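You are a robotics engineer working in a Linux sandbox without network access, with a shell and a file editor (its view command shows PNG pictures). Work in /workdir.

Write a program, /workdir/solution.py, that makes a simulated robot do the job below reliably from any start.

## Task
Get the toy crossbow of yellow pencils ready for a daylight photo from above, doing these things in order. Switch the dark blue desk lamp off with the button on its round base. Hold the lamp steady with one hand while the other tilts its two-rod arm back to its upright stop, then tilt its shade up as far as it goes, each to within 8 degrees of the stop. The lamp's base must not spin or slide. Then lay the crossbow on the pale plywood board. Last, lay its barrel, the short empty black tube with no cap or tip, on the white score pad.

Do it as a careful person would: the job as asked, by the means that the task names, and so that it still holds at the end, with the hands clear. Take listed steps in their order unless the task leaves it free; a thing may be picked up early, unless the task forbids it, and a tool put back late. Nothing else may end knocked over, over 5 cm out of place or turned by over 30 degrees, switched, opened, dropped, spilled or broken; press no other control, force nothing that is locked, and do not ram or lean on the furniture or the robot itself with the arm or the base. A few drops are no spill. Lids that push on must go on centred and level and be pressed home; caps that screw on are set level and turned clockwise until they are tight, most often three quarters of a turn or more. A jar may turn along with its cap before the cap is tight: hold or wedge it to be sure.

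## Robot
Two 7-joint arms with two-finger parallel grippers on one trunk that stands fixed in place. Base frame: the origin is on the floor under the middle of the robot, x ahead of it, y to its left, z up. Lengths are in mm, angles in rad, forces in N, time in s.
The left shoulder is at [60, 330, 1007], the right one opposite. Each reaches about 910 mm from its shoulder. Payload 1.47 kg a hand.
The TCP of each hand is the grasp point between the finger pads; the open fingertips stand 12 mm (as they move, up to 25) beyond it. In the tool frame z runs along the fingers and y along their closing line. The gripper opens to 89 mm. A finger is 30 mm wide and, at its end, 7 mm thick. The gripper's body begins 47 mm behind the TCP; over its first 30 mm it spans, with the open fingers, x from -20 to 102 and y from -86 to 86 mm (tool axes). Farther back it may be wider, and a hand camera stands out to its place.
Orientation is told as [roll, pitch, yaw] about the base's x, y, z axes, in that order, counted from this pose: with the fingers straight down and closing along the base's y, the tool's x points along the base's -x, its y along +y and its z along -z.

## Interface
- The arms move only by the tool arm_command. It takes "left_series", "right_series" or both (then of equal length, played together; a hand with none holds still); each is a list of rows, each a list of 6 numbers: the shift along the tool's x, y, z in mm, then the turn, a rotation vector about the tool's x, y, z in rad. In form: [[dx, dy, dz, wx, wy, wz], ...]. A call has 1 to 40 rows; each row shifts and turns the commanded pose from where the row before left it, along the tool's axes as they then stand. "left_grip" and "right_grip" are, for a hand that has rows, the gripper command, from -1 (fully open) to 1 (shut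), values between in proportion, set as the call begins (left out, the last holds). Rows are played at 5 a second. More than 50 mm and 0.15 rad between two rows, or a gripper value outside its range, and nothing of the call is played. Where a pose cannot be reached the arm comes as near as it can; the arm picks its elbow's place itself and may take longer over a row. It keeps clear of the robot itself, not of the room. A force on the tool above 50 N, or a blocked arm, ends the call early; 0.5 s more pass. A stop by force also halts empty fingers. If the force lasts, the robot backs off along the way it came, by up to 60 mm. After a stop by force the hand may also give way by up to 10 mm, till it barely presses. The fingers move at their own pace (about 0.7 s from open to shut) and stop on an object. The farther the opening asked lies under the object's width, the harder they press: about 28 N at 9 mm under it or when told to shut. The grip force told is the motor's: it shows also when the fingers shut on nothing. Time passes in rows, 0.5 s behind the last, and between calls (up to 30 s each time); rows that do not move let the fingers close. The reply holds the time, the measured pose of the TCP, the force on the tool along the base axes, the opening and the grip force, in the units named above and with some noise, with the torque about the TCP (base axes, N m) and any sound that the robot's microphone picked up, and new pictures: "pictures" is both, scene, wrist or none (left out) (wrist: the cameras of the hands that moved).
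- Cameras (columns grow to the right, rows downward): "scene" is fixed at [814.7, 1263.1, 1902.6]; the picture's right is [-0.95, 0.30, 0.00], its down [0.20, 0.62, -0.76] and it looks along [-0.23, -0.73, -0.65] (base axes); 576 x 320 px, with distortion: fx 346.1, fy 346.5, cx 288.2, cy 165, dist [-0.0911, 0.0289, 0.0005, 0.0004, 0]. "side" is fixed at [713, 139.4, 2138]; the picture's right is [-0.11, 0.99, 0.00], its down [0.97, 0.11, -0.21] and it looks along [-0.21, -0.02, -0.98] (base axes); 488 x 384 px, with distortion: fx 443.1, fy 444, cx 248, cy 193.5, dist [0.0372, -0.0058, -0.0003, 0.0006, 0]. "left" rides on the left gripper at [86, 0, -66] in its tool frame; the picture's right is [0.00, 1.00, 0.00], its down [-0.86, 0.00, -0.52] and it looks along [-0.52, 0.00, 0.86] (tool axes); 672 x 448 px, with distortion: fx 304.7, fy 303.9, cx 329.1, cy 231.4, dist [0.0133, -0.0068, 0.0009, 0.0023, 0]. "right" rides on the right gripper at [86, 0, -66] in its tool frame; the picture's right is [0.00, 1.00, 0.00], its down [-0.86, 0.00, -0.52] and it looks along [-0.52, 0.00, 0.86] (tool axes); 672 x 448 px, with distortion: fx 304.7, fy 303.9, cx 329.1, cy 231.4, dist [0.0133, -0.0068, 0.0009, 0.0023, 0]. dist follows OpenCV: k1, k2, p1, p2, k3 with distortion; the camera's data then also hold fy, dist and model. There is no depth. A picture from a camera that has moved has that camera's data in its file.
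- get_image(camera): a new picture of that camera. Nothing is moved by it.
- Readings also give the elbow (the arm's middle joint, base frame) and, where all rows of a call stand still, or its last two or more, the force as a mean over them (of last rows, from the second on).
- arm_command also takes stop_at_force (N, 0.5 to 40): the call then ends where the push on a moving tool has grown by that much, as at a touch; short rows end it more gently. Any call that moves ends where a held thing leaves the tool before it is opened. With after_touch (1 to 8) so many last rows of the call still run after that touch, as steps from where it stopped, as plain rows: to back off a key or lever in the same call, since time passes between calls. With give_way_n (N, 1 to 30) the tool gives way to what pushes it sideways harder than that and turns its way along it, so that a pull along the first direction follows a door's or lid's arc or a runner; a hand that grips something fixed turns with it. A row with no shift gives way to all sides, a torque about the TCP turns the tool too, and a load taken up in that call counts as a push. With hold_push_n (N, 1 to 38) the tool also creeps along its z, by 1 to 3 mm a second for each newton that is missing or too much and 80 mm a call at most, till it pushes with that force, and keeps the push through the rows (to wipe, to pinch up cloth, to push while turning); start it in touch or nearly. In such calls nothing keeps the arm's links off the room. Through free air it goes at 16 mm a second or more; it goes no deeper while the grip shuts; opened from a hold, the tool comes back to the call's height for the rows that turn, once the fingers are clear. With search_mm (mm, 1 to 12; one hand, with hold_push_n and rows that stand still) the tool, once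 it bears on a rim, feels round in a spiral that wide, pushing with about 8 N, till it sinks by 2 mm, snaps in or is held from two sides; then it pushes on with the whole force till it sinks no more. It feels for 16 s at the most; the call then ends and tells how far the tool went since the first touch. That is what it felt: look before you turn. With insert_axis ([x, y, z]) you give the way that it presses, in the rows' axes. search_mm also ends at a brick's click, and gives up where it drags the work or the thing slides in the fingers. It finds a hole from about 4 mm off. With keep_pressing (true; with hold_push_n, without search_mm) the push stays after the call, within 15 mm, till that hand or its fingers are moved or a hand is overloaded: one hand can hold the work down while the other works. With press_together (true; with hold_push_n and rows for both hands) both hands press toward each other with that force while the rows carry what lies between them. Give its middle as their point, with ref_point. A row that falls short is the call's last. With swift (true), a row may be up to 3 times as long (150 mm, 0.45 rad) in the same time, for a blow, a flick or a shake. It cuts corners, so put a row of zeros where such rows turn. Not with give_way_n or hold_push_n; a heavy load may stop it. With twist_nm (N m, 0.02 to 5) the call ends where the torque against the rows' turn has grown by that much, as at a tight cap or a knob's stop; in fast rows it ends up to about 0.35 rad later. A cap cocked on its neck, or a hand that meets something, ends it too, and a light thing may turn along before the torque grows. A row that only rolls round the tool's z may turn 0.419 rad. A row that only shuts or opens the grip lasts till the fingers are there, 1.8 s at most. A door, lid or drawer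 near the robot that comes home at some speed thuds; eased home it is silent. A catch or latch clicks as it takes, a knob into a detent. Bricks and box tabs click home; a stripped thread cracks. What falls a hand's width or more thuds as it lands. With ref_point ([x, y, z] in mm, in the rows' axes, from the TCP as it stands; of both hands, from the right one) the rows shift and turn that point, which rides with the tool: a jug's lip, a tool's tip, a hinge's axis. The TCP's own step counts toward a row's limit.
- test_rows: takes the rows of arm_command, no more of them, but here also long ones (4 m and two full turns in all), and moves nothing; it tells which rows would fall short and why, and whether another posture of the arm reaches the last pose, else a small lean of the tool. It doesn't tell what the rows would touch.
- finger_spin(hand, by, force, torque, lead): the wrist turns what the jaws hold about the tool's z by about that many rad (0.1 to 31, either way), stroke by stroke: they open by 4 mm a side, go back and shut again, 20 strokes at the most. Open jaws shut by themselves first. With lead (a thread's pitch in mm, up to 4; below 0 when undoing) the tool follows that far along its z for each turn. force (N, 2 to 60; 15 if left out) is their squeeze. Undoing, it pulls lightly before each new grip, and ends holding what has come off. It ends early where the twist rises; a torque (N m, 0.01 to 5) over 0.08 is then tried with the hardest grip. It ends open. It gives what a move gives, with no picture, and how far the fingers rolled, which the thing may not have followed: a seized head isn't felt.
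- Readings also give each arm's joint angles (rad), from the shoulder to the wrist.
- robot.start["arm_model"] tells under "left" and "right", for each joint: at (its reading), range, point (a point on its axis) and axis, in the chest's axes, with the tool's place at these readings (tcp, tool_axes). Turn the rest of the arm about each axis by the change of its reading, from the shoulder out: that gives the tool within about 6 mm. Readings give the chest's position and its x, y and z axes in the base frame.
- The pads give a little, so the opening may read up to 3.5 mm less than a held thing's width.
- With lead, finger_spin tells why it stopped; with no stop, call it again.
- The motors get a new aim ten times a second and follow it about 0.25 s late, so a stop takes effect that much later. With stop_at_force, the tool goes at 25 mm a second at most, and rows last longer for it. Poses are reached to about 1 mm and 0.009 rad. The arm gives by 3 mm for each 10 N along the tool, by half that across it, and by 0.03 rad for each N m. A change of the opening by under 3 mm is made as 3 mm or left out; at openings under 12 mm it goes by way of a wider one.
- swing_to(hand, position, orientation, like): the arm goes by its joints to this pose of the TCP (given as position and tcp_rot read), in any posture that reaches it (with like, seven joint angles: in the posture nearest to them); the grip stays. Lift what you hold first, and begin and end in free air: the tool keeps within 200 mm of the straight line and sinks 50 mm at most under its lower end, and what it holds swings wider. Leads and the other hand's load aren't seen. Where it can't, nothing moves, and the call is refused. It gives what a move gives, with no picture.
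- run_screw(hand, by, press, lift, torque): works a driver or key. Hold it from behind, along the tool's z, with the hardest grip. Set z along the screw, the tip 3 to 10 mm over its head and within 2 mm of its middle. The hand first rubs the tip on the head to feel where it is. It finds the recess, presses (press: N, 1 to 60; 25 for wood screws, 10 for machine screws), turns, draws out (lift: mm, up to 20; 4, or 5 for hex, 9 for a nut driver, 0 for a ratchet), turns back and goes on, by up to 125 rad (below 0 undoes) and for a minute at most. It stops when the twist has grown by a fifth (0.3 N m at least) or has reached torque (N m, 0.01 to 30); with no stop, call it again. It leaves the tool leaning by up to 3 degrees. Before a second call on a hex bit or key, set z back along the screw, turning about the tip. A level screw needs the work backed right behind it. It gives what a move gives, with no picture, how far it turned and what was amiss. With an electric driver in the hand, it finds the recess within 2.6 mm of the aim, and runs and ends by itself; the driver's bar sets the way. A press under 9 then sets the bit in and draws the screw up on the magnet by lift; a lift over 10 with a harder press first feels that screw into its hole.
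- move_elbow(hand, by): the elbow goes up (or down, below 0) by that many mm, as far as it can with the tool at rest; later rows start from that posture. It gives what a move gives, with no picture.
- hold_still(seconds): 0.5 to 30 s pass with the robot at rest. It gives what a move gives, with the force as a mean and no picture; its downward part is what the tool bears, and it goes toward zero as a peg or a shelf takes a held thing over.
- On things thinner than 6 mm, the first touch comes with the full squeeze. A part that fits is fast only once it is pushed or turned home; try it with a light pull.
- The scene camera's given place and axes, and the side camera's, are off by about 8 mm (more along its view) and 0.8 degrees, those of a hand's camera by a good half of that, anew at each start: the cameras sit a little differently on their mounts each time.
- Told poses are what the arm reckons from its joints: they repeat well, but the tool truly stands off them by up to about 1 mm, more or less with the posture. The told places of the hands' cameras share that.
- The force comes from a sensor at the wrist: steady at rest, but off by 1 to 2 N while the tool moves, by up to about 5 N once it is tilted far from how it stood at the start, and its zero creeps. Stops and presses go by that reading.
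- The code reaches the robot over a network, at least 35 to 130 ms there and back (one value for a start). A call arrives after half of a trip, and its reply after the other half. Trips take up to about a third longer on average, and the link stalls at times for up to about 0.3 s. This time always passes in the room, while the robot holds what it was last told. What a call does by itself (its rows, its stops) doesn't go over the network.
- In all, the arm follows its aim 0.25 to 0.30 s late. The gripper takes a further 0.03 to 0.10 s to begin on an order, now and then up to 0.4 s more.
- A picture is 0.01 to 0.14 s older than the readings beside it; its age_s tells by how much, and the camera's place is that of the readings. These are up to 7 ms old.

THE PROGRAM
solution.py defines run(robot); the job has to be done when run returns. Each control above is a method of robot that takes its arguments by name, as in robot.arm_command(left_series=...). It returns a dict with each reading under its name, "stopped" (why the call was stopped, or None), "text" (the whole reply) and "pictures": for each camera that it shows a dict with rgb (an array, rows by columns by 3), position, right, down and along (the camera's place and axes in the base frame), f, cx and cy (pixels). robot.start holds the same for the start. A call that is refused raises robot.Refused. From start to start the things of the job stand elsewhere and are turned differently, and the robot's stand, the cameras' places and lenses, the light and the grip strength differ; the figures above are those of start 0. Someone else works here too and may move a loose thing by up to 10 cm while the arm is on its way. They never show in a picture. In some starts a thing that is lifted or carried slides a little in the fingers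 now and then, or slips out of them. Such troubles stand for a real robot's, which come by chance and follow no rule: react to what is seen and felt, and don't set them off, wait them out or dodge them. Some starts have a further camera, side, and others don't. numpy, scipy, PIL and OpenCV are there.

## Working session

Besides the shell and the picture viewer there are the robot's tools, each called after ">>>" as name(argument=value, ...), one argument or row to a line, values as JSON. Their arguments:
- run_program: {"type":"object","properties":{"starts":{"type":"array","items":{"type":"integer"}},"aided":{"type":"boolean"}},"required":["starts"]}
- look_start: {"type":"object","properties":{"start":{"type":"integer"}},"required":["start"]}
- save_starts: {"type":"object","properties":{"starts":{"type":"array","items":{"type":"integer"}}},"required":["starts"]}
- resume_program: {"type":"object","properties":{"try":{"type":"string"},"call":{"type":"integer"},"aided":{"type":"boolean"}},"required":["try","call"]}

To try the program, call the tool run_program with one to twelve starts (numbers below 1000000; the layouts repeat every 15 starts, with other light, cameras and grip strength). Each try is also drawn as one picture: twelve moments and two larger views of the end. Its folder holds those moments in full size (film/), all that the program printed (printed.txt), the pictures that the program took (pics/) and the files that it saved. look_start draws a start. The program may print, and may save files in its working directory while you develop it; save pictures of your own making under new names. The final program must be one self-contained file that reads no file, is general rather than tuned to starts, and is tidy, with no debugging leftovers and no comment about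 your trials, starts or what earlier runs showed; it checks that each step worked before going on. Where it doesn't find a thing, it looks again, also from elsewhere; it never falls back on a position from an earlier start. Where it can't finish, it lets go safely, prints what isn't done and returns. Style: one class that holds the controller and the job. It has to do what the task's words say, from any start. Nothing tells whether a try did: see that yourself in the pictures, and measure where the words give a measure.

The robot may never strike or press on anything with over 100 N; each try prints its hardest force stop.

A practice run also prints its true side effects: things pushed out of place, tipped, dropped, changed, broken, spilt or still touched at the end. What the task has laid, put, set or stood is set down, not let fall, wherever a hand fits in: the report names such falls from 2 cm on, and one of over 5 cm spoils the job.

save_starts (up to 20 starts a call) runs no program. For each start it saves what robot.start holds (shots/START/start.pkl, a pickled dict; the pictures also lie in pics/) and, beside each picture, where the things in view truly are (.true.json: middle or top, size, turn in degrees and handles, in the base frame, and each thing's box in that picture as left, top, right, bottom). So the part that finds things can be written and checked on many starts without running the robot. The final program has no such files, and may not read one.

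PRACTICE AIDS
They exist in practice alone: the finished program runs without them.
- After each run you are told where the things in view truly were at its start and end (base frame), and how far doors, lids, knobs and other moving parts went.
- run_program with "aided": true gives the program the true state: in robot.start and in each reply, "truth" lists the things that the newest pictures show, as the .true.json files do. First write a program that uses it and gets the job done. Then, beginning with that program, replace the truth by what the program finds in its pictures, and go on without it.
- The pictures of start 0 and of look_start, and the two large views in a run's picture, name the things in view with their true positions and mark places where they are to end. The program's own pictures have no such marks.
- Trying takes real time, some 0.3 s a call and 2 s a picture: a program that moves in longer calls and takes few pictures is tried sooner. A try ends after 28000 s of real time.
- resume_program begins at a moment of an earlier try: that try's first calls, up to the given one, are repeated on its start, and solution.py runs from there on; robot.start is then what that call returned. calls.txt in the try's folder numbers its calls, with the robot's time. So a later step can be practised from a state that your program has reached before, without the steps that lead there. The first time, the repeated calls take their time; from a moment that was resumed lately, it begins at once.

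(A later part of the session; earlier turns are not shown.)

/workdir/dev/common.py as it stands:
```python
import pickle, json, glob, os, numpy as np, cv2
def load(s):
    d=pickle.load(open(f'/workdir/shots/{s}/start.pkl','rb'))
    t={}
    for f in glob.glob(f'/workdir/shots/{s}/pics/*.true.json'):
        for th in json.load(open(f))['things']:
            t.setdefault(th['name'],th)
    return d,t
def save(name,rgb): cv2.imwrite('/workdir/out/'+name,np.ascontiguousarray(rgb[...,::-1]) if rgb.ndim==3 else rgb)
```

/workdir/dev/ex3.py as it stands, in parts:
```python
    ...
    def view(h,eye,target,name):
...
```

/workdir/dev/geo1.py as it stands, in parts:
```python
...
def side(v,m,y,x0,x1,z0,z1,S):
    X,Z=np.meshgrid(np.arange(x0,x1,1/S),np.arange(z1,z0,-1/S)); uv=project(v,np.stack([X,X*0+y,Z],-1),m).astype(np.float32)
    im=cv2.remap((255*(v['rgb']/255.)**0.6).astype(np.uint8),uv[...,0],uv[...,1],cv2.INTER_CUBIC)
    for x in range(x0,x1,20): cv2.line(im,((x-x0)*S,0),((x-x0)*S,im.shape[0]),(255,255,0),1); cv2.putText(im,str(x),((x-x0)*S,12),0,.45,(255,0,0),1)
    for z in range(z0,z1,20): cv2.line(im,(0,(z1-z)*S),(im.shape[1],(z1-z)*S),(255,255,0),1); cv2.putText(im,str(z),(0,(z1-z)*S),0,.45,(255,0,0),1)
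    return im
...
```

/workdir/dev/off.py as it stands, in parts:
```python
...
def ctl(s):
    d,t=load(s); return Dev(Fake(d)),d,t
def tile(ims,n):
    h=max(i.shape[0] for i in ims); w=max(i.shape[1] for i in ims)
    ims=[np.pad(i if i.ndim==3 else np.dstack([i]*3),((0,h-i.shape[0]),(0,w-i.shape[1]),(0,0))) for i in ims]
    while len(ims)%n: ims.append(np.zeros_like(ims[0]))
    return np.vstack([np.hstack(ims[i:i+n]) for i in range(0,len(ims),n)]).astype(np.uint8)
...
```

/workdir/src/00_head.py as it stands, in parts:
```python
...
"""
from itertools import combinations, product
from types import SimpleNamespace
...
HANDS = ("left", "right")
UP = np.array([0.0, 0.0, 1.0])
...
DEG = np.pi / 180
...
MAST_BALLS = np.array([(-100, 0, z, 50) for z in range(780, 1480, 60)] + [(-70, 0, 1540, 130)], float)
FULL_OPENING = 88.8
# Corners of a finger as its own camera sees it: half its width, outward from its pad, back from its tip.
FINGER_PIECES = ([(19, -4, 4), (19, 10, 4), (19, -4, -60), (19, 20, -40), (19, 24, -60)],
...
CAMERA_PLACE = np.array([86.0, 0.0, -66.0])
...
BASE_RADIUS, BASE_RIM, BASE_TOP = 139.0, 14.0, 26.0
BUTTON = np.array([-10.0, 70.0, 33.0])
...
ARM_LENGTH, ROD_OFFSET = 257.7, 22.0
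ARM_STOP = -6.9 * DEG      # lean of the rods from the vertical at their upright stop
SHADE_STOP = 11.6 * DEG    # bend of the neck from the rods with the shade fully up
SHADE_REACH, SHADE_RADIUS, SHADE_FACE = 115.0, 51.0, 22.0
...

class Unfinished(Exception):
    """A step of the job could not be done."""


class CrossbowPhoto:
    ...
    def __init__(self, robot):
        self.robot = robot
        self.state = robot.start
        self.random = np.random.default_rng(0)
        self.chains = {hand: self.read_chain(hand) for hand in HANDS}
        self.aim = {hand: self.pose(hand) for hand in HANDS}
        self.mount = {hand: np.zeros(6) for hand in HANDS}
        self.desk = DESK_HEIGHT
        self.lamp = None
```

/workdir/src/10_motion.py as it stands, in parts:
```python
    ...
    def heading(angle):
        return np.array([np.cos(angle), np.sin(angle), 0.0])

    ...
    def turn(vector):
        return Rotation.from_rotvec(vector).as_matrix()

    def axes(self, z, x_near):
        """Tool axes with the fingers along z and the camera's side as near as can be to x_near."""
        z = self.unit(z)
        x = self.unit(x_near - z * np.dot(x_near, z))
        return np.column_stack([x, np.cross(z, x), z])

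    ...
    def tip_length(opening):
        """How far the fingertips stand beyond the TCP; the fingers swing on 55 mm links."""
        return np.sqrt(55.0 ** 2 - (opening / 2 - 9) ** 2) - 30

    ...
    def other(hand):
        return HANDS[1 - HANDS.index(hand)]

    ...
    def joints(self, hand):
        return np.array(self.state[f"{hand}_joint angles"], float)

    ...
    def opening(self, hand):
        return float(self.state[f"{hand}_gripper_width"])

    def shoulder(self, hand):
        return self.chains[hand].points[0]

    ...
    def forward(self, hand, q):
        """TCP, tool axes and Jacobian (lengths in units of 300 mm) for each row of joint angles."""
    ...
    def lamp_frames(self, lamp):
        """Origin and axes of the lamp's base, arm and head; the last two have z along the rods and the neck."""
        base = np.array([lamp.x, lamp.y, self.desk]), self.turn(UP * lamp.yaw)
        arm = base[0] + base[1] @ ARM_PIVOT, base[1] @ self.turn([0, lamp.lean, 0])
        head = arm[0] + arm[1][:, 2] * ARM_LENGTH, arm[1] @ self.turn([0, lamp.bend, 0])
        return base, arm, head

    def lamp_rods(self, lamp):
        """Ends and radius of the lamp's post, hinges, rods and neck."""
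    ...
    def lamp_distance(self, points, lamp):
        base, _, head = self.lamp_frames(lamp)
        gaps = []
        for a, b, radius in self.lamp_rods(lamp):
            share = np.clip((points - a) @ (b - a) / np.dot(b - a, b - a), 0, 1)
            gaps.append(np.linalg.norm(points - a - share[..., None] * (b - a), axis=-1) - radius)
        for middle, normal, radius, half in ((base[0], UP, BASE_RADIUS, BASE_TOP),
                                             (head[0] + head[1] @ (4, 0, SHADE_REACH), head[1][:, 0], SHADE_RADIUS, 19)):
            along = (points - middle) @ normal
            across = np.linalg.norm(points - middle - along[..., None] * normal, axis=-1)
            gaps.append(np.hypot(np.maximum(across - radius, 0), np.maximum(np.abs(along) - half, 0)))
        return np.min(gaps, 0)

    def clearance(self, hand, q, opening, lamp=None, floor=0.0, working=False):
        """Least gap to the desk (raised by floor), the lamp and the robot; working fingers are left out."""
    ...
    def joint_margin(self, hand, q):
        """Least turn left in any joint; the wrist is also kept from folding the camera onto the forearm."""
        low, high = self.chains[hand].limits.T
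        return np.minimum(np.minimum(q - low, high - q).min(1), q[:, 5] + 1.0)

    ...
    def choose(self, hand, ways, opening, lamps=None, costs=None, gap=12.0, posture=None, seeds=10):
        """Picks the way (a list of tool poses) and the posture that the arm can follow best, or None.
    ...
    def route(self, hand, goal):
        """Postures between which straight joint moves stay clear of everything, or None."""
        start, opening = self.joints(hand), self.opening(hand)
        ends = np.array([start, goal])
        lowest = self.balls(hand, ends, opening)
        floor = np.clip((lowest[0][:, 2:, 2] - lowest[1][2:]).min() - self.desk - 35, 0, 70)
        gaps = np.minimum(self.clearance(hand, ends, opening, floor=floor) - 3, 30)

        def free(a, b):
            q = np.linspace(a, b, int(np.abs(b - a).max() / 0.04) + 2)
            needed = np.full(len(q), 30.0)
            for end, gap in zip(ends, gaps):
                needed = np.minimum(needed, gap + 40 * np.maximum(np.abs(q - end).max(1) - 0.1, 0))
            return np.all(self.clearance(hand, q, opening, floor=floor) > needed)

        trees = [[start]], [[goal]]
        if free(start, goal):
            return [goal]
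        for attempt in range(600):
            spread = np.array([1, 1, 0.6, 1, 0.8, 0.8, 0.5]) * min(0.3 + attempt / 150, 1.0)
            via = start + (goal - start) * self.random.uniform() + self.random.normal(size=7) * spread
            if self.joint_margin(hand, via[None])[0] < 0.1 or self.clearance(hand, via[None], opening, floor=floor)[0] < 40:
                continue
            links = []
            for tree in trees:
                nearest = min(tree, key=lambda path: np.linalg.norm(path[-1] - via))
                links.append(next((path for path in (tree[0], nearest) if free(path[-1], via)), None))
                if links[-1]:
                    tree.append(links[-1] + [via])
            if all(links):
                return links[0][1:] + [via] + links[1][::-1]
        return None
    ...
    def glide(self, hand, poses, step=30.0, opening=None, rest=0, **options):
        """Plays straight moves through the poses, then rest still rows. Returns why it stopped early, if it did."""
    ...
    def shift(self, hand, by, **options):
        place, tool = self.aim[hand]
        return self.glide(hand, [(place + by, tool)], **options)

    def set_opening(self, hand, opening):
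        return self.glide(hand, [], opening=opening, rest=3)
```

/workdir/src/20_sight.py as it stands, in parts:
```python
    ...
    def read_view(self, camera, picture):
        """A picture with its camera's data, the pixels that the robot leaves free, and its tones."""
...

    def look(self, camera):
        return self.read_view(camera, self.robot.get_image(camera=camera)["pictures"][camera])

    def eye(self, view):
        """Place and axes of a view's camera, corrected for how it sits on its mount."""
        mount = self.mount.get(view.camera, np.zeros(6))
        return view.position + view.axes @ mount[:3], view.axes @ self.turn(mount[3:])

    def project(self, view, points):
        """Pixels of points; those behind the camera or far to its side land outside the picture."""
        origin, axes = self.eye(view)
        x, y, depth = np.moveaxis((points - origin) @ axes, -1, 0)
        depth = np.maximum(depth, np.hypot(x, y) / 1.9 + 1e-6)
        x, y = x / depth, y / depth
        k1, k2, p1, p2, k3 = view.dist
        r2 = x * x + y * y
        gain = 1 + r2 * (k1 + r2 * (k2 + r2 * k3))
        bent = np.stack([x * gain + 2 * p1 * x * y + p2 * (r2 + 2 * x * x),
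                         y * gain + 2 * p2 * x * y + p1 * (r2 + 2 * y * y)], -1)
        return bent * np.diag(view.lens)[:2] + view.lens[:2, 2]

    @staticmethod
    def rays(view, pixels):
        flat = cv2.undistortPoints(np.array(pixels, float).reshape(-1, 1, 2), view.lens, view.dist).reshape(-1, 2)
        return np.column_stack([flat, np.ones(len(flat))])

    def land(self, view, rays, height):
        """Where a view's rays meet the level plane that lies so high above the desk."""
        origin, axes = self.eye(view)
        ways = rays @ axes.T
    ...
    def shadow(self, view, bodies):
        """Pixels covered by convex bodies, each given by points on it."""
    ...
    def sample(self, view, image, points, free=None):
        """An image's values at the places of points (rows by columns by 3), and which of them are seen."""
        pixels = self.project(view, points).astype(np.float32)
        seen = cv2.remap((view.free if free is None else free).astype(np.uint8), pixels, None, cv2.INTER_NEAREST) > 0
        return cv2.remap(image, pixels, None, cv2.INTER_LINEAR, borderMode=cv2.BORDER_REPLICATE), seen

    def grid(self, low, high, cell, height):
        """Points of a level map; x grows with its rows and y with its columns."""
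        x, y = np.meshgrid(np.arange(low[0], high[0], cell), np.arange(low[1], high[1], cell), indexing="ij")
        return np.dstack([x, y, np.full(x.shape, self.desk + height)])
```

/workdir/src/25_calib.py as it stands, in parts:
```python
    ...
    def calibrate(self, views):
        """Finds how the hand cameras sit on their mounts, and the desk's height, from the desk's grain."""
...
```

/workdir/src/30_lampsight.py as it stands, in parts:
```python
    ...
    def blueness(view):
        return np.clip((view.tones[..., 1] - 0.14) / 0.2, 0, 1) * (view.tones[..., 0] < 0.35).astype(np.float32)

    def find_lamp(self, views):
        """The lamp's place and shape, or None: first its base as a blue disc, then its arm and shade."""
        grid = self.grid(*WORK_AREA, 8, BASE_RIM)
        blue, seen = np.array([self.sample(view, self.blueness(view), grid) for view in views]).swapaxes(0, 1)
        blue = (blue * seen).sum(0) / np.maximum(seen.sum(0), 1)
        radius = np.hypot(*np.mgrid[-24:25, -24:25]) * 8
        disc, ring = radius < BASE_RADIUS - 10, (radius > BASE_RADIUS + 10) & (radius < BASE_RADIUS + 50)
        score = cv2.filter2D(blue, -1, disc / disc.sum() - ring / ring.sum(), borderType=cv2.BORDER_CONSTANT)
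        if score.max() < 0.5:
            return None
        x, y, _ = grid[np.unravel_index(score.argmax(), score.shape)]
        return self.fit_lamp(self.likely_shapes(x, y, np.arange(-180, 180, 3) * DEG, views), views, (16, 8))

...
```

```bash
cd /workdir && python3 - <<'E'
import sys; sys.path.insert(0,'/workdir/dev')
from off import *
ims=[]
for s in range(15):
    c,d,t=ctl(s); row=[]
    k=max(HANDS,key=lambda h:d[h+'_position'][2]); v=c.read_view(k,d['pictures'][k])
    out=[]
    for n,h,r in(('plywood board',12,40),('score pad',6,40),('pencil crossbow',10,25),('pen barrel',6,40)):
        p=np.array(t[n]['centre'][:2]); g=c.grid(p-r,p+r,1,h); m,seen=c.sample(v,v.tones,g); m=m.reshape(-1,3)
        if n=='pencil crossbow': m=m[m[:,1]<np.percentile(m[:,1],10)]
        if n=='pen barrel': bg=np.median(m,0); m=m[m[:,0]<np.percentile(m[:,0],6)]-bg
        out.append(np.median(m,0))
    print(s,*out,np.median(v.rgb[100:200,250:400].reshape(-1,3),0))
    p=np.array(t['pen barrel']['centre'][:2]); g=c.grid(p-100,p+100,1,5); ims.append(c.sample(v,v.rgb,g)[0])
    k=c.other(k); v=c.read_view(k,d['pictures'][k]); ims.append(c.sample(v,v.rgb,g)[0])
save('a.png',np.clip(tile(ims,8)*1.6,0,255).astype(np.uint8))
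E
```

```text
0 [ 0.82 -0.14  0.06] [ 0.99  0.07 -0.01] [ 0.41 -0.33  0.1 ] [-0.57  0.07 -0.05] [87. 88. 77.]
1 [ 0.67 -0.17  0.07] [ 1.01  0.07 -0.01] [ 0.43 -0.34  0.1 ] [-0.47  0.08 -0.04] [69. 72. 64.]
2 [ 0.81 -0.15  0.06] [ 0.98  0.08 -0.03] [ 0.34 -0.35  0.11] [-0.49  0.07 -0.05] [68. 73. 66.]
3 [ 0.69 -0.17  0.07] [ 1.02  0.08 -0.02] [ 0.3  -0.35  0.12] [-0.37  0.06 -0.05] [63. 68. 64.]
4 [ 0.68 -0.16  0.06] [ 1.01  0.08 -0.01] [ 0.34 -0.37  0.11] [-0.41  0.09 -0.04] [63. 69. 63.]
5 [ 0.74 -0.16  0.06] [1.05 0.06 0.01] [ 0.37 -0.39  0.12] [-0.32  0.06 -0.04] [64. 76. 73.]
6 [ 0.73 -0.15  0.06] [ 0.99  0.07 -0.01] [ 0.47 -0.35  0.11] [-0.48  0.07 -0.05] [86. 88. 77.]
7 [ 0.68 -0.17  0.06] [ 1.03  0.07 -0.01] [ 0.33 -0.36  0.11] [-0.47  0.09 -0.05] [61. 67. 63.]
8 [ 0.91 -0.14  0.06] [ 0.97  0.08 -0.03] [ 0.49 -0.37  0.1 ] [-0.36  0.05 -0.03] [69. 67. 58.]
9 [ 0.68 -0.17  0.06] [ 1.07  0.07 -0.01] [ 0.38 -0.34  0.1 ] [-0.53  0.06 -0.04] [62. 62. 56.]
10 [ 0.74 -0.16  0.06] [ 1.04  0.07 -0.01] [ 0.33 -0.36  0.11] [-0.55  0.07 -0.05] [66. 72. 68.]
11 [ 0.74 -0.15  0.06] [ 1.    0.08 -0.01] [ 0.35 -0.35  0.11] [-0.38  0.08 -0.05] [76. 83. 76.]
12 [ 0.73 -0.15  0.06] [ 1.05  0.07 -0.01] [ 0.41 -0.34  0.1 ] [-0.48  0.08 -0.04] [74. 81. 76.]
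13 [ 0.8  -0.14  0.06] [1.1  0.04 0.06] [ 0.51 -0.37  0.11] [-0.46  0.09 -0.04] [81. 85. 77.]
14 [ 0.73 -0.16  0.06] [1.15 0.02 0.05] [ 0.37 -0.36  0.11] [-0.46  0.08 -0.04] [70. 70. 62.]
```

View /workdir/out/a.png

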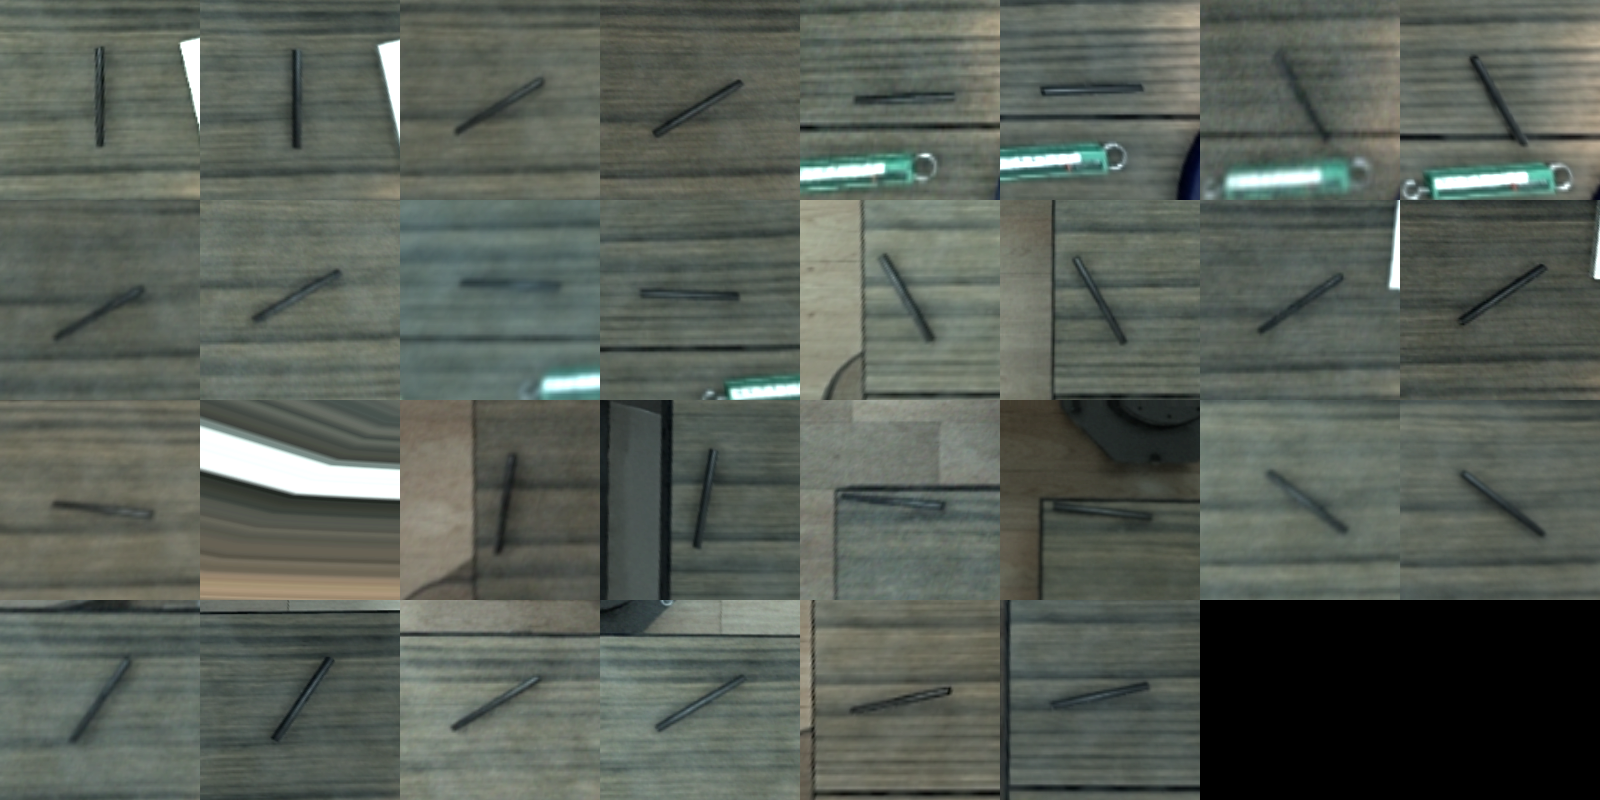

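```bash
cd /workdir && python3 - <<'E'
import sys; sys.path.insert(0,'/workdir/dev')
from off import *
c,d,t=ctl(0)
for h in HANDS:
    for q in([-.3,-.5,0,1.9,0,1.7,0],[.5,-.5,0,1.9,0,1.7,0],[0,-.6,0,1.3,0,1.9,0],[0,-.6,0,1.0,0,1.6,0]):
        p,R,_=c.forward(h,np.array([q])); print(h,q,p[0],R[0][:,2],R[0][:,0],c.chains[h].axes[0],c.clearance(h,np.array([q]),89))
    print(c.chains[h].limits.T)
E
```

```text
left [-0.3, -0.5, 0, 1.9, 0, 1.7, 0] [ 361.64  423.45 1180.37] [ 0.04  0.01 -1.  ] [0.95 0.3  0.04] [ 0.  0. -1.] [169.04]
left [0.5, -0.5, 0, 1.9, 0, 1.7, 0] [ 337.17  178.47 1180.37] [ 0.04 -0.02 -1.  ] [ 0.88 -0.48  0.04] [ 0.  0. -1.] [171.9]
left [0, -0.6, 0, 1.3, 0, 1.9, 0] [ 291.24  330.03 1417.93] [ 0.52  0.   -0.86] [0.86 0.   0.52] [ 0.  0. -1.] [143.46]
left [0, -0.6, 0, 1.0, 0, 1.6, 0] [ 255.59  330.04 1590.34] [ 0.91  0.   -0.42] [ 0.42 -0.    0.91] [ 0.  0. -1.] [123.7]
[[-3.05 -2.02 -3.05 -0.05 -3.05 -1.66 -3.05]
 [ 3.05  2.06  3.05  3.16  3.05  3.11  3.05]]
right [-0.3, -0.5, 0, 1.9, 0, 1.7, 0] [ 361.7  -423.54 1180.42] [ 0.04 -0.01 -1.  ] [ 0.95 -0.3   0.04] [0. 0. 1.] [169.23]
right [0.5, -0.5, 0, 1.9, 0, 1.7, 0] [ 337.13 -178.56 1180.42] [ 0.04  0.02 -1.  ] [0.88 0.48 0.04] [0. 0. 1.] [171.9]
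right [0, -0.6, 0, 1.3, 0, 1.9, 0] [ 291.24 -330.12 1417.97] [ 0.52 -0.   -0.86] [ 0.86 -0.    0.52] [0. 0. 1.] [143.66]
right [0, -0.6, 0, 1.0, 0, 1.6, 0] [ 255.54 -330.12 1590.39] [ 0.91 -0.   -0.42] [ 0.42 -0.    0.91] [0. 0. 1.] [123.91]
[[-3.05 -2.02 -3.05 -0.05 -3.05 -1.66 -3.05]
 [ 3.05  2.06  3.05  3.16  3.05  3.11  3.05]]
```

```bash
cd /workdir && python3 - <<'E'
p='/workdir/src/00_head.py'; s=open(p).read()
s=s.replace('''FULL_OPENING = 88.8
''','''PARKED = np.array([-1.35, -0.5, 0.0, 1.9, 0.0, 1.7, 0.0])
FULL_OPENING = 88.8
''')
s=s.replace('''

class Unfinished''','''HOLD_FORCE = 36.0


class Unfinished''')
s=s.replace("from itertools","from functools import partial\nfrom itertools")
open(p,'w').write(s)

p='/workdir/src/10_motion.py'; s=open(p).read()
s=s.replace("        return np.min(gaps, 0)\n","        return np.min(gaps, 0) - self.lamp_doubt\n")
s=s.replace('''            if self.joint_margin(hand, via[None])[0] < 0.1 or self.clearance(hand, via[None], opening, floor=floor)[0] < 40:
                continue
''','''            if (self.joint_margin(hand, via[None])[0] < 0.1 or self.forward(hand, via[None])[0][0, 0] > farthest
                    or self.clearance(hand, via[None], opening, floor=125)[0] < 35):
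                continue
''')
s=s.replace('''        gaps = np.minimum(self.clearance(hand, ends, opening, floor=floor) - 3, 30)
''','''        gaps = np.minimum(self.clearance(hand, ends, opening, floor=floor) - 3, 30)
        farthest = max(self.forward(hand, ends)[0][:, 0].max() + 40, 520)
''')
s=s.replace("range(600)","range(1500)").replace("attempt / 150","attempt / 300")
s+='''
    def touch(self, hand, by, force=2.5):
        """Moves slowly until the tool meets something, and tells whether it did."""
        return bool(self.shift(hand, by, step=3, stop_at_force=force))

    def go_to(self, plan):
        """Swings to the first pose of a plan, if there is one, and tells whether the hand got there."""
        return plan is not None and self.swing(plan.hand, plan.posture) and not self.glide(plan.hand, plan.way[:1])

    def park(self, hand):
        return np.abs(self.joints(hand) - PARKED).max() < 0.1 or self.swing(hand, PARKED)
'''
open(p,'w').write(s)
p='/workdir/src/00_head.py'; s=open(p).read()
s=s.replace("        self.lamp = None\n","        self.lamp = None\n        self.lamp_doubt = 0.0\n")
open(p,'w').write(s)

p='/workdir/src/20_sight.py'; s=open(p).read()
s=s.replace('''    def look(self, camera):
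        return self.read_view(camera, self.robot.get_image(camera=camera)["pictures"][camera])
''','''    def look(self, camera):
        if camera not in HANDS:
            return self.read_view(camera, self.robot.get_image(camera=camera)["pictures"][camera])
        self.glide(camera, [], rest=1, pictures="wrist")
        return self.read_view(camera, self.state["pictures"][camera])

    def view_pose(self, target, azimuth, elevation, distance, upper):
        """Tool pose that shows the target above the fingers, with the direction upper toward the picture's top."""
        toward = -np.cos(elevation) * self.heading(azimuth) - np.sin(elevation) * UP
        tool = self.axes(toward, upper) @ self.turn([0, 23 * DEG, 0])
        return target - distance * toward - tool @ CAMERA_PLACE, tool

    def look_from(self, hand, poses, costs):
        """A list with the view from the best of these poses, empty if the hand gets to none."""
        plan = self.choose(hand, [[pose] for pose in poses], FULL_OPENING, costs=costs, gap=35.0, seeds=4)
        if self.opening(hand) < FULL_OPENING - 5:
            self.set_opening(hand, FULL_OPENING)
        return [self.look(hand)] if plan is not None and self.swing(hand, plan.posture) else []

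    def look_down(self, hand, spot, distance, uppers=range(0, 360, 45)):
        """Looks at a spot of the desk from as steeply above as can be."""
        target, poses, costs = np.array([*spot[:2], self.desk]), [], []
        back = self.shoulder(hand) - target
        for (elevation, swerve), upper in product([(90, 0), *product((75, 60, 45), (-60, 0, 60))], uppers):
            poses.append(self.view_pose(target, np.arctan2(back[1], back[0]) + swerve * DEG, elevation * DEG, distance,
                                        self.heading(upper * DEG)))
            costs.append((90 - elevation) / 25)
        return self.look_from(hand, poses, costs)
''')
open(p,'w').write(s)
E
cat > src/35_survey.py <<'E'

    def look_at_lamp(self, hand):
        """Looks at the whole lamp, as squarely as can be to the plane that it tilts in."""
        target = np.array([self.lamp.x, self.lamp.y, self.desk + 260]) + 20 * self.heading(self.lamp.yaw)
        poses, costs = [], []
        for around, elevation, distance, flip in product(range(0, 100, 15), (15, 30, 45), (500, 600), (1, -1)):
            azimuth = np.pi + around * DEG * (-1 if hand == "left" else 1)
            poses.append(self.view_pose(target, azimuth, elevation * DEG, distance, flip * UP))
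            costs.append(1.5 * abs(np.cos(azimuth - self.lamp.yaw)) + abs(elevation - 30) / 60 + distance / 500)
        return self.look_from(hand, poses, costs)

    def beside_lamp(self, hand):
        return np.array([self.lamp.x - 230, self.lamp.y + (200 if hand == "left" else -200)])

    def by_nearness(self, y):
        return sorted(HANDS, key=lambda hand: abs(self.shoulder(hand)[1] - y))

    def survey(self):
        """Finds the lamp roughly from where the hands are, then looks round with both and measures it."""
        views = [self.read_view(camera, picture) for camera, picture in self.state["pictures"].items()]
        for swing in (0, 0.4, -0.8):
            for hand in HANDS if swing else ():
                place, tool = self.aim[hand]
                self.glide(hand, [(place + UP * max(self.desk + 630 - place[2], 0), self.turn([swing, 0, 0]) @ tool)])
                views.append(self.look(hand))
            self.lamp = self.lamp or self.find_lamp(views)
            if self.lamp:
                break
        else:
            raise Unfinished("the lamp was not found")
        self.lamp_doubt = 45.0
        views = [view for view in views if view.camera in HANDS]
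        for hand in self.by_nearness(self.lamp.y):
            views += self.look_at_lamp(hand)
            views += self.look_down(hand, self.beside_lamp(hand), 420, (135, 180, 225, -45, 0, 45))
            views += self.look_down(hand, self.beside_lamp(hand), 250, (90, 270))
            self.park(hand)
        self.calibrate(views)
        self.measure_lamp(views)

    def measure_lamp(self, views):
        """Takes the lamp's place and shape from these views; where they don't show it well, looks again."""
        for _ in range(3):
            lamp = self.find_lamp(views, (16, 6, 2.5))
            if lamp and lamp.match > 0.5:
                self.lamp, self.lamp_doubt = lamp, 0.0
                return
            self.lamp, self.lamp_doubt, views = lamp or self.lamp, 45.0, []
            for hand in HANDS:
                views += self.look_at_lamp(hand) + self.look_down(hand, self.beside_lamp(hand), 450)
                self.park(hand)
        raise Unfinished("the lamp could not be measured")
E
sed -i 's/def find_lamp(self, views):/def find_lamp(self, views, slacks=(16, 8)):/; s/views), views, (16, 8))/views), views, slacks)/' src/30_lampsight.py
cat > src/40_lamp.py <<'E'

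    # ------------------------------------------------------------------ lamp: plans

    @staticmethod
    def reshaped(lamp, **changes):
        return SimpleNamespace(**{**vars(lamp), **changes})

    def lowest_edge(self, tool, opening, toward):
        """Middle of the fingertips' edge that leads in a direction, from the TCP."""
        lead = np.round(toward @ tool, 2)
        return tool @ (15 * np.sign(lead[0]), (opening / 2 + 7) * np.sign(lead[1]), self.tip_length(opening))

    def plan_press(self, hand, spots, opening, rolls):
        """Plans to come straight down on one of the spots with the fingertips, leaning no more than needed."""
        origin, axes = self.lamp_frames(self.lamp)[0]
        ways, costs = [], []
        for spot, lean, swerve, roll in product(spots, (0, 12, 24, 36, 48), (-40, -20, 0, 20, 40), rolls):
            outward = origin + axes @ spot - self.shoulder(hand)
            toward = self.heading(np.arctan2(outward[1], outward[0]) + swerve * DEG)
            tool = self.axes(np.sin(lean * DEG) * toward - np.cos(lean * DEG) * UP, toward) @ self.turn(UP * roll * DEG)
            place = origin + axes @ spot - self.lowest_edge(tool, opening, -UP)
            ways.append([(place + UP * 40 - tool[:, 2] * 45, tool), (place + UP * 10, tool), (place, tool)])
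            costs.append(lean / 60 + abs(swerve) / 200)
        return self.choose(hand, ways, opening, costs=costs, seeds=5)

    def rod_pose(self, side, aslant, slope, height, flip, lean):
        """Tool pose that has one rod between the fingers, from its outer side."""
        origin, axes = self.lamp_frames(self.reshaped(self.lamp, lean=lean))[1]
        inward = -np.array([np.cos(aslant * DEG), side * np.sin(aslant * DEG), 0])
        tool = axes @ self.axes(np.cos(slope * DEG) * inward + np.sin(slope * DEG) * UP, flip * UP)
        return origin + axes @ (0, side * ROD_OFFSET, height) - 10 * tool[:, 2], tool

    def plan_arm(self, hand):
        """Plans to take one rod and carry it round the lower hinge."""
        leans = np.linspace(self.lamp.lean, ARM_STOP - 4 * DEG, 4)[[0, 0, 1, 2, 3, 3]]
        grips = list(product((-1, 1), (40, 55, 70, 85), (-30, -15, 0, 15, 30), (150, 185), (-1, 1)))
        ways = [[(place - away * tool[:, 2], tool) for away, (place, tool)
                 in zip((70, 0, 0, 0, 0, 70), map(partial(self.rod_pose, *grip), leans))] for grip in grips]
        costs = [abs(slope) / 80 + abs(aslant - 70) / 120 - height / 120 for _, aslant, slope, height, _ in grips]
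        plan = self.choose(hand, ways, 40.0, lamps=[self.reshaped(self.lamp, lean=lean) for lean in leans], costs=costs, seeds=8)
        if plan:
            plan.pose_at = partial(self.rod_pose, *grips[plan.index])
        return plan

    def shade_pose(self, first, last, swerve, roll, bend, away=0.0):
        """Tool pose with the shut fingertips on the outer part of the shade's flat face."""
        origin, axes = self.lamp_frames(self.reshaped(self.lamp, bend=bend))[2]
        attack = np.interp(bend, (SHADE_STOP, SHADE_STOP + 50 * DEG), (last, first)) * DEG
        along = self.turn([swerve * DEG, 0, 0]) @ (-np.sin(attack), 0, -np.cos(attack))
        tool = axes @ self.axes(along, np.array([1.0, 0, 0])) @ self.turn(UP * roll * DEG)
        return origin + axes @ (SHADE_FACE + away, 0, SHADE_REACH + 32) - self.lowest_edge(tool, 0.0, -axes[:, 0]), tool

    def plan_shade(self, hand):
        """Plans to push the shade round the upper hinge."""
        bends = np.linspace(self.lamp.bend, SHADE_STOP - 6 * DEG, 4)[[0, 0, 1, 2, 3, 3]]
        pushes = list(product((35, 50, 65), (45, 60, 75), (-30, -15, 0, 15, 30), (0, 90, -90)))
        ways = [[self.shade_pose(*push, bend, away) for bend, away in zip(bends, (45, 0, 0, 0, 0, 60))] for push in pushes]
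        costs = [abs(swerve) / 100 + abs(roll) / 400 + abs(first - last) / 200 for first, last, swerve, roll in pushes]
        plan = self.choose(hand, ways, 0.0, lamps=[self.reshaped(self.lamp, bend=bend) for bend in bends],
                           costs=costs, gap=6.0, seeds=8)
        if plan:
            plan.pose_at = partial(self.shade_pose, *pushes[plan.index])
        return plan
E
cat > src/45_lampdo.py <<'E'

    # ------------------------------------------------------------------ lamp: switching off

    def lamp_in_place(self, view):
        """Whether a close view shows the base where it was measured: blue within its edge, and not beyond."""
        grid = self.grid(np.array([self.lamp.x, self.lamp.y]) - 170, np.array([self.lamp.x, self.lamp.y]) + 170, 2, BASE_RIM)
        blue, seen = self.sample(view, self.blueness(view), grid, view.free & ~self.shadow(view, self.lamp_bodies()[1:]))
        radius = np.hypot(grid[..., 0] - self.lamp.x, grid[..., 1] - self.lamp.y) - BASE_RADIUS
        inside, outside = blue[seen & (radius > -16) & (radius < -4)], blue[seen & (radius > 9) & (radius < 25)]
        return len(inside) > 50 and np.mean(inside > 0.1) > 0.7 and np.sum(outside > 0.5) <= 0.15 * len(outside)

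    def lamp_bodies(self):
        """Points round the lamp's base, shade, post, hinges, rods and neck, each a little too large."""
        base, _, head = self.lamp_frames(self.lamp)
        ring = np.array([self.heading(angle) for angle in np.arange(36) * 10 * DEG])
        shade = head[0] + head[1] @ (0, 0, SHADE_REACH) + ring[:, ::-1] @ head[1].T * (SHADE_RADIUS + 5)
        corners = np.array(list(product((-1, 1), repeat=3)))
        return ([base[0] + np.vstack([ring * (BASE_RADIUS + 5), ring * BASE_RADIUS + UP * BASE_TOP]),
                 np.vstack([shade + SHADE_FACE * head[1][:, 0], shade - 18 * head[1][:, 0]])]
                + [np.vstack([a + corners * (radius + 3), b + corners * (radius + 3)]) for a, b, radius in self.lamp_rods(self.lamp)])

    def reach_base(self, hand, spots, opening, rolls):
        """Brings the fingertips just over a spot of the lamp's base, having seen it there. Returns the plan, or None."""
        for _ in range(3):
            plan = self.plan_press(hand, spots, opening, rolls)
            self.set_opening(hand, opening)
            if not self.go_to(plan):
                return None
            if self.lamp_in_place(self.look(hand)) and not self.glide(hand, plan.way[1:2], step=10):
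                return plan
            self.glide(hand, plan.way[:1])
            self.measure_lamp([])
        return None

    def press_button(self, hand):
        """Presses ever harder until the button clicks or sinks no further."""
        plan = self.reach_base(hand, [BUTTON], 0.0, (0, 90, -90, 180))
        if plan is None:
            return False
        rest = self.force(hand)
        for force in (3, 4, 7, 10, 14):
            met = self.touch(hand, -UP * 20, force)
            if "click" in self.state["text"] or not met or np.linalg.norm(self.force(hand) - rest) > 35:
                break
        self.glide(hand, plan.way[1::-1], step=10)
        return True

    def glow(self, view):
        """How much lighter and warmer the desk is under the shade than round about."""
        head = self.lamp_frames(self.lamp)[2]
        face = head[0] + head[1] @ (SHADE_FACE, 0, SHADE_REACH)
        spot = face + head[1][:, 0] * (face[2] - self.desk) / max(-head[1][2, 0], 0.3)
        grid = self.grid(spot - 300, spot + 300, 5, 0)
        tones, seen = self.sample(view, view.tones, grid, view.free & ~self.shadow(view, self.lamp_bodies()))
        radius = np.linalg.norm(grid - spot, axis=2)
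        return np.where(seen, tones @ (1, -1, 1), np.nan), radius < 60, (radius > 180) & (radius < 300)

    def dimming(self, before, after):
        """How much of the glow has gone between two views from the same place."""
        (first, pool, around), (second, _, _) = self.glow(before), self.glow(after)
        change = first - second
        return np.nanmedian(np.r_[change[pool], 0]) - np.nanmedian(np.r_[change[around], 0])

    def switch_off(self):
        origin, axes = self.lamp_frames(self.lamp)[0]
        plans = [self.plan_press(hand, [BUTTON], 0.0, (0, 90, -90, 180)) for hand in HANDS]
        hands = [plan.hand for plan in sorted(filter(None, plans), key=lambda plan: plan.cost)]
        for hand in (hands * 4)[:4]:
            watcher = self.other(hand)
            self.park(hand)
            before = self.look_down(watcher, origin + axes @ (190, 0, 0), 420)
            ...
E
```

```text
(no output)
```

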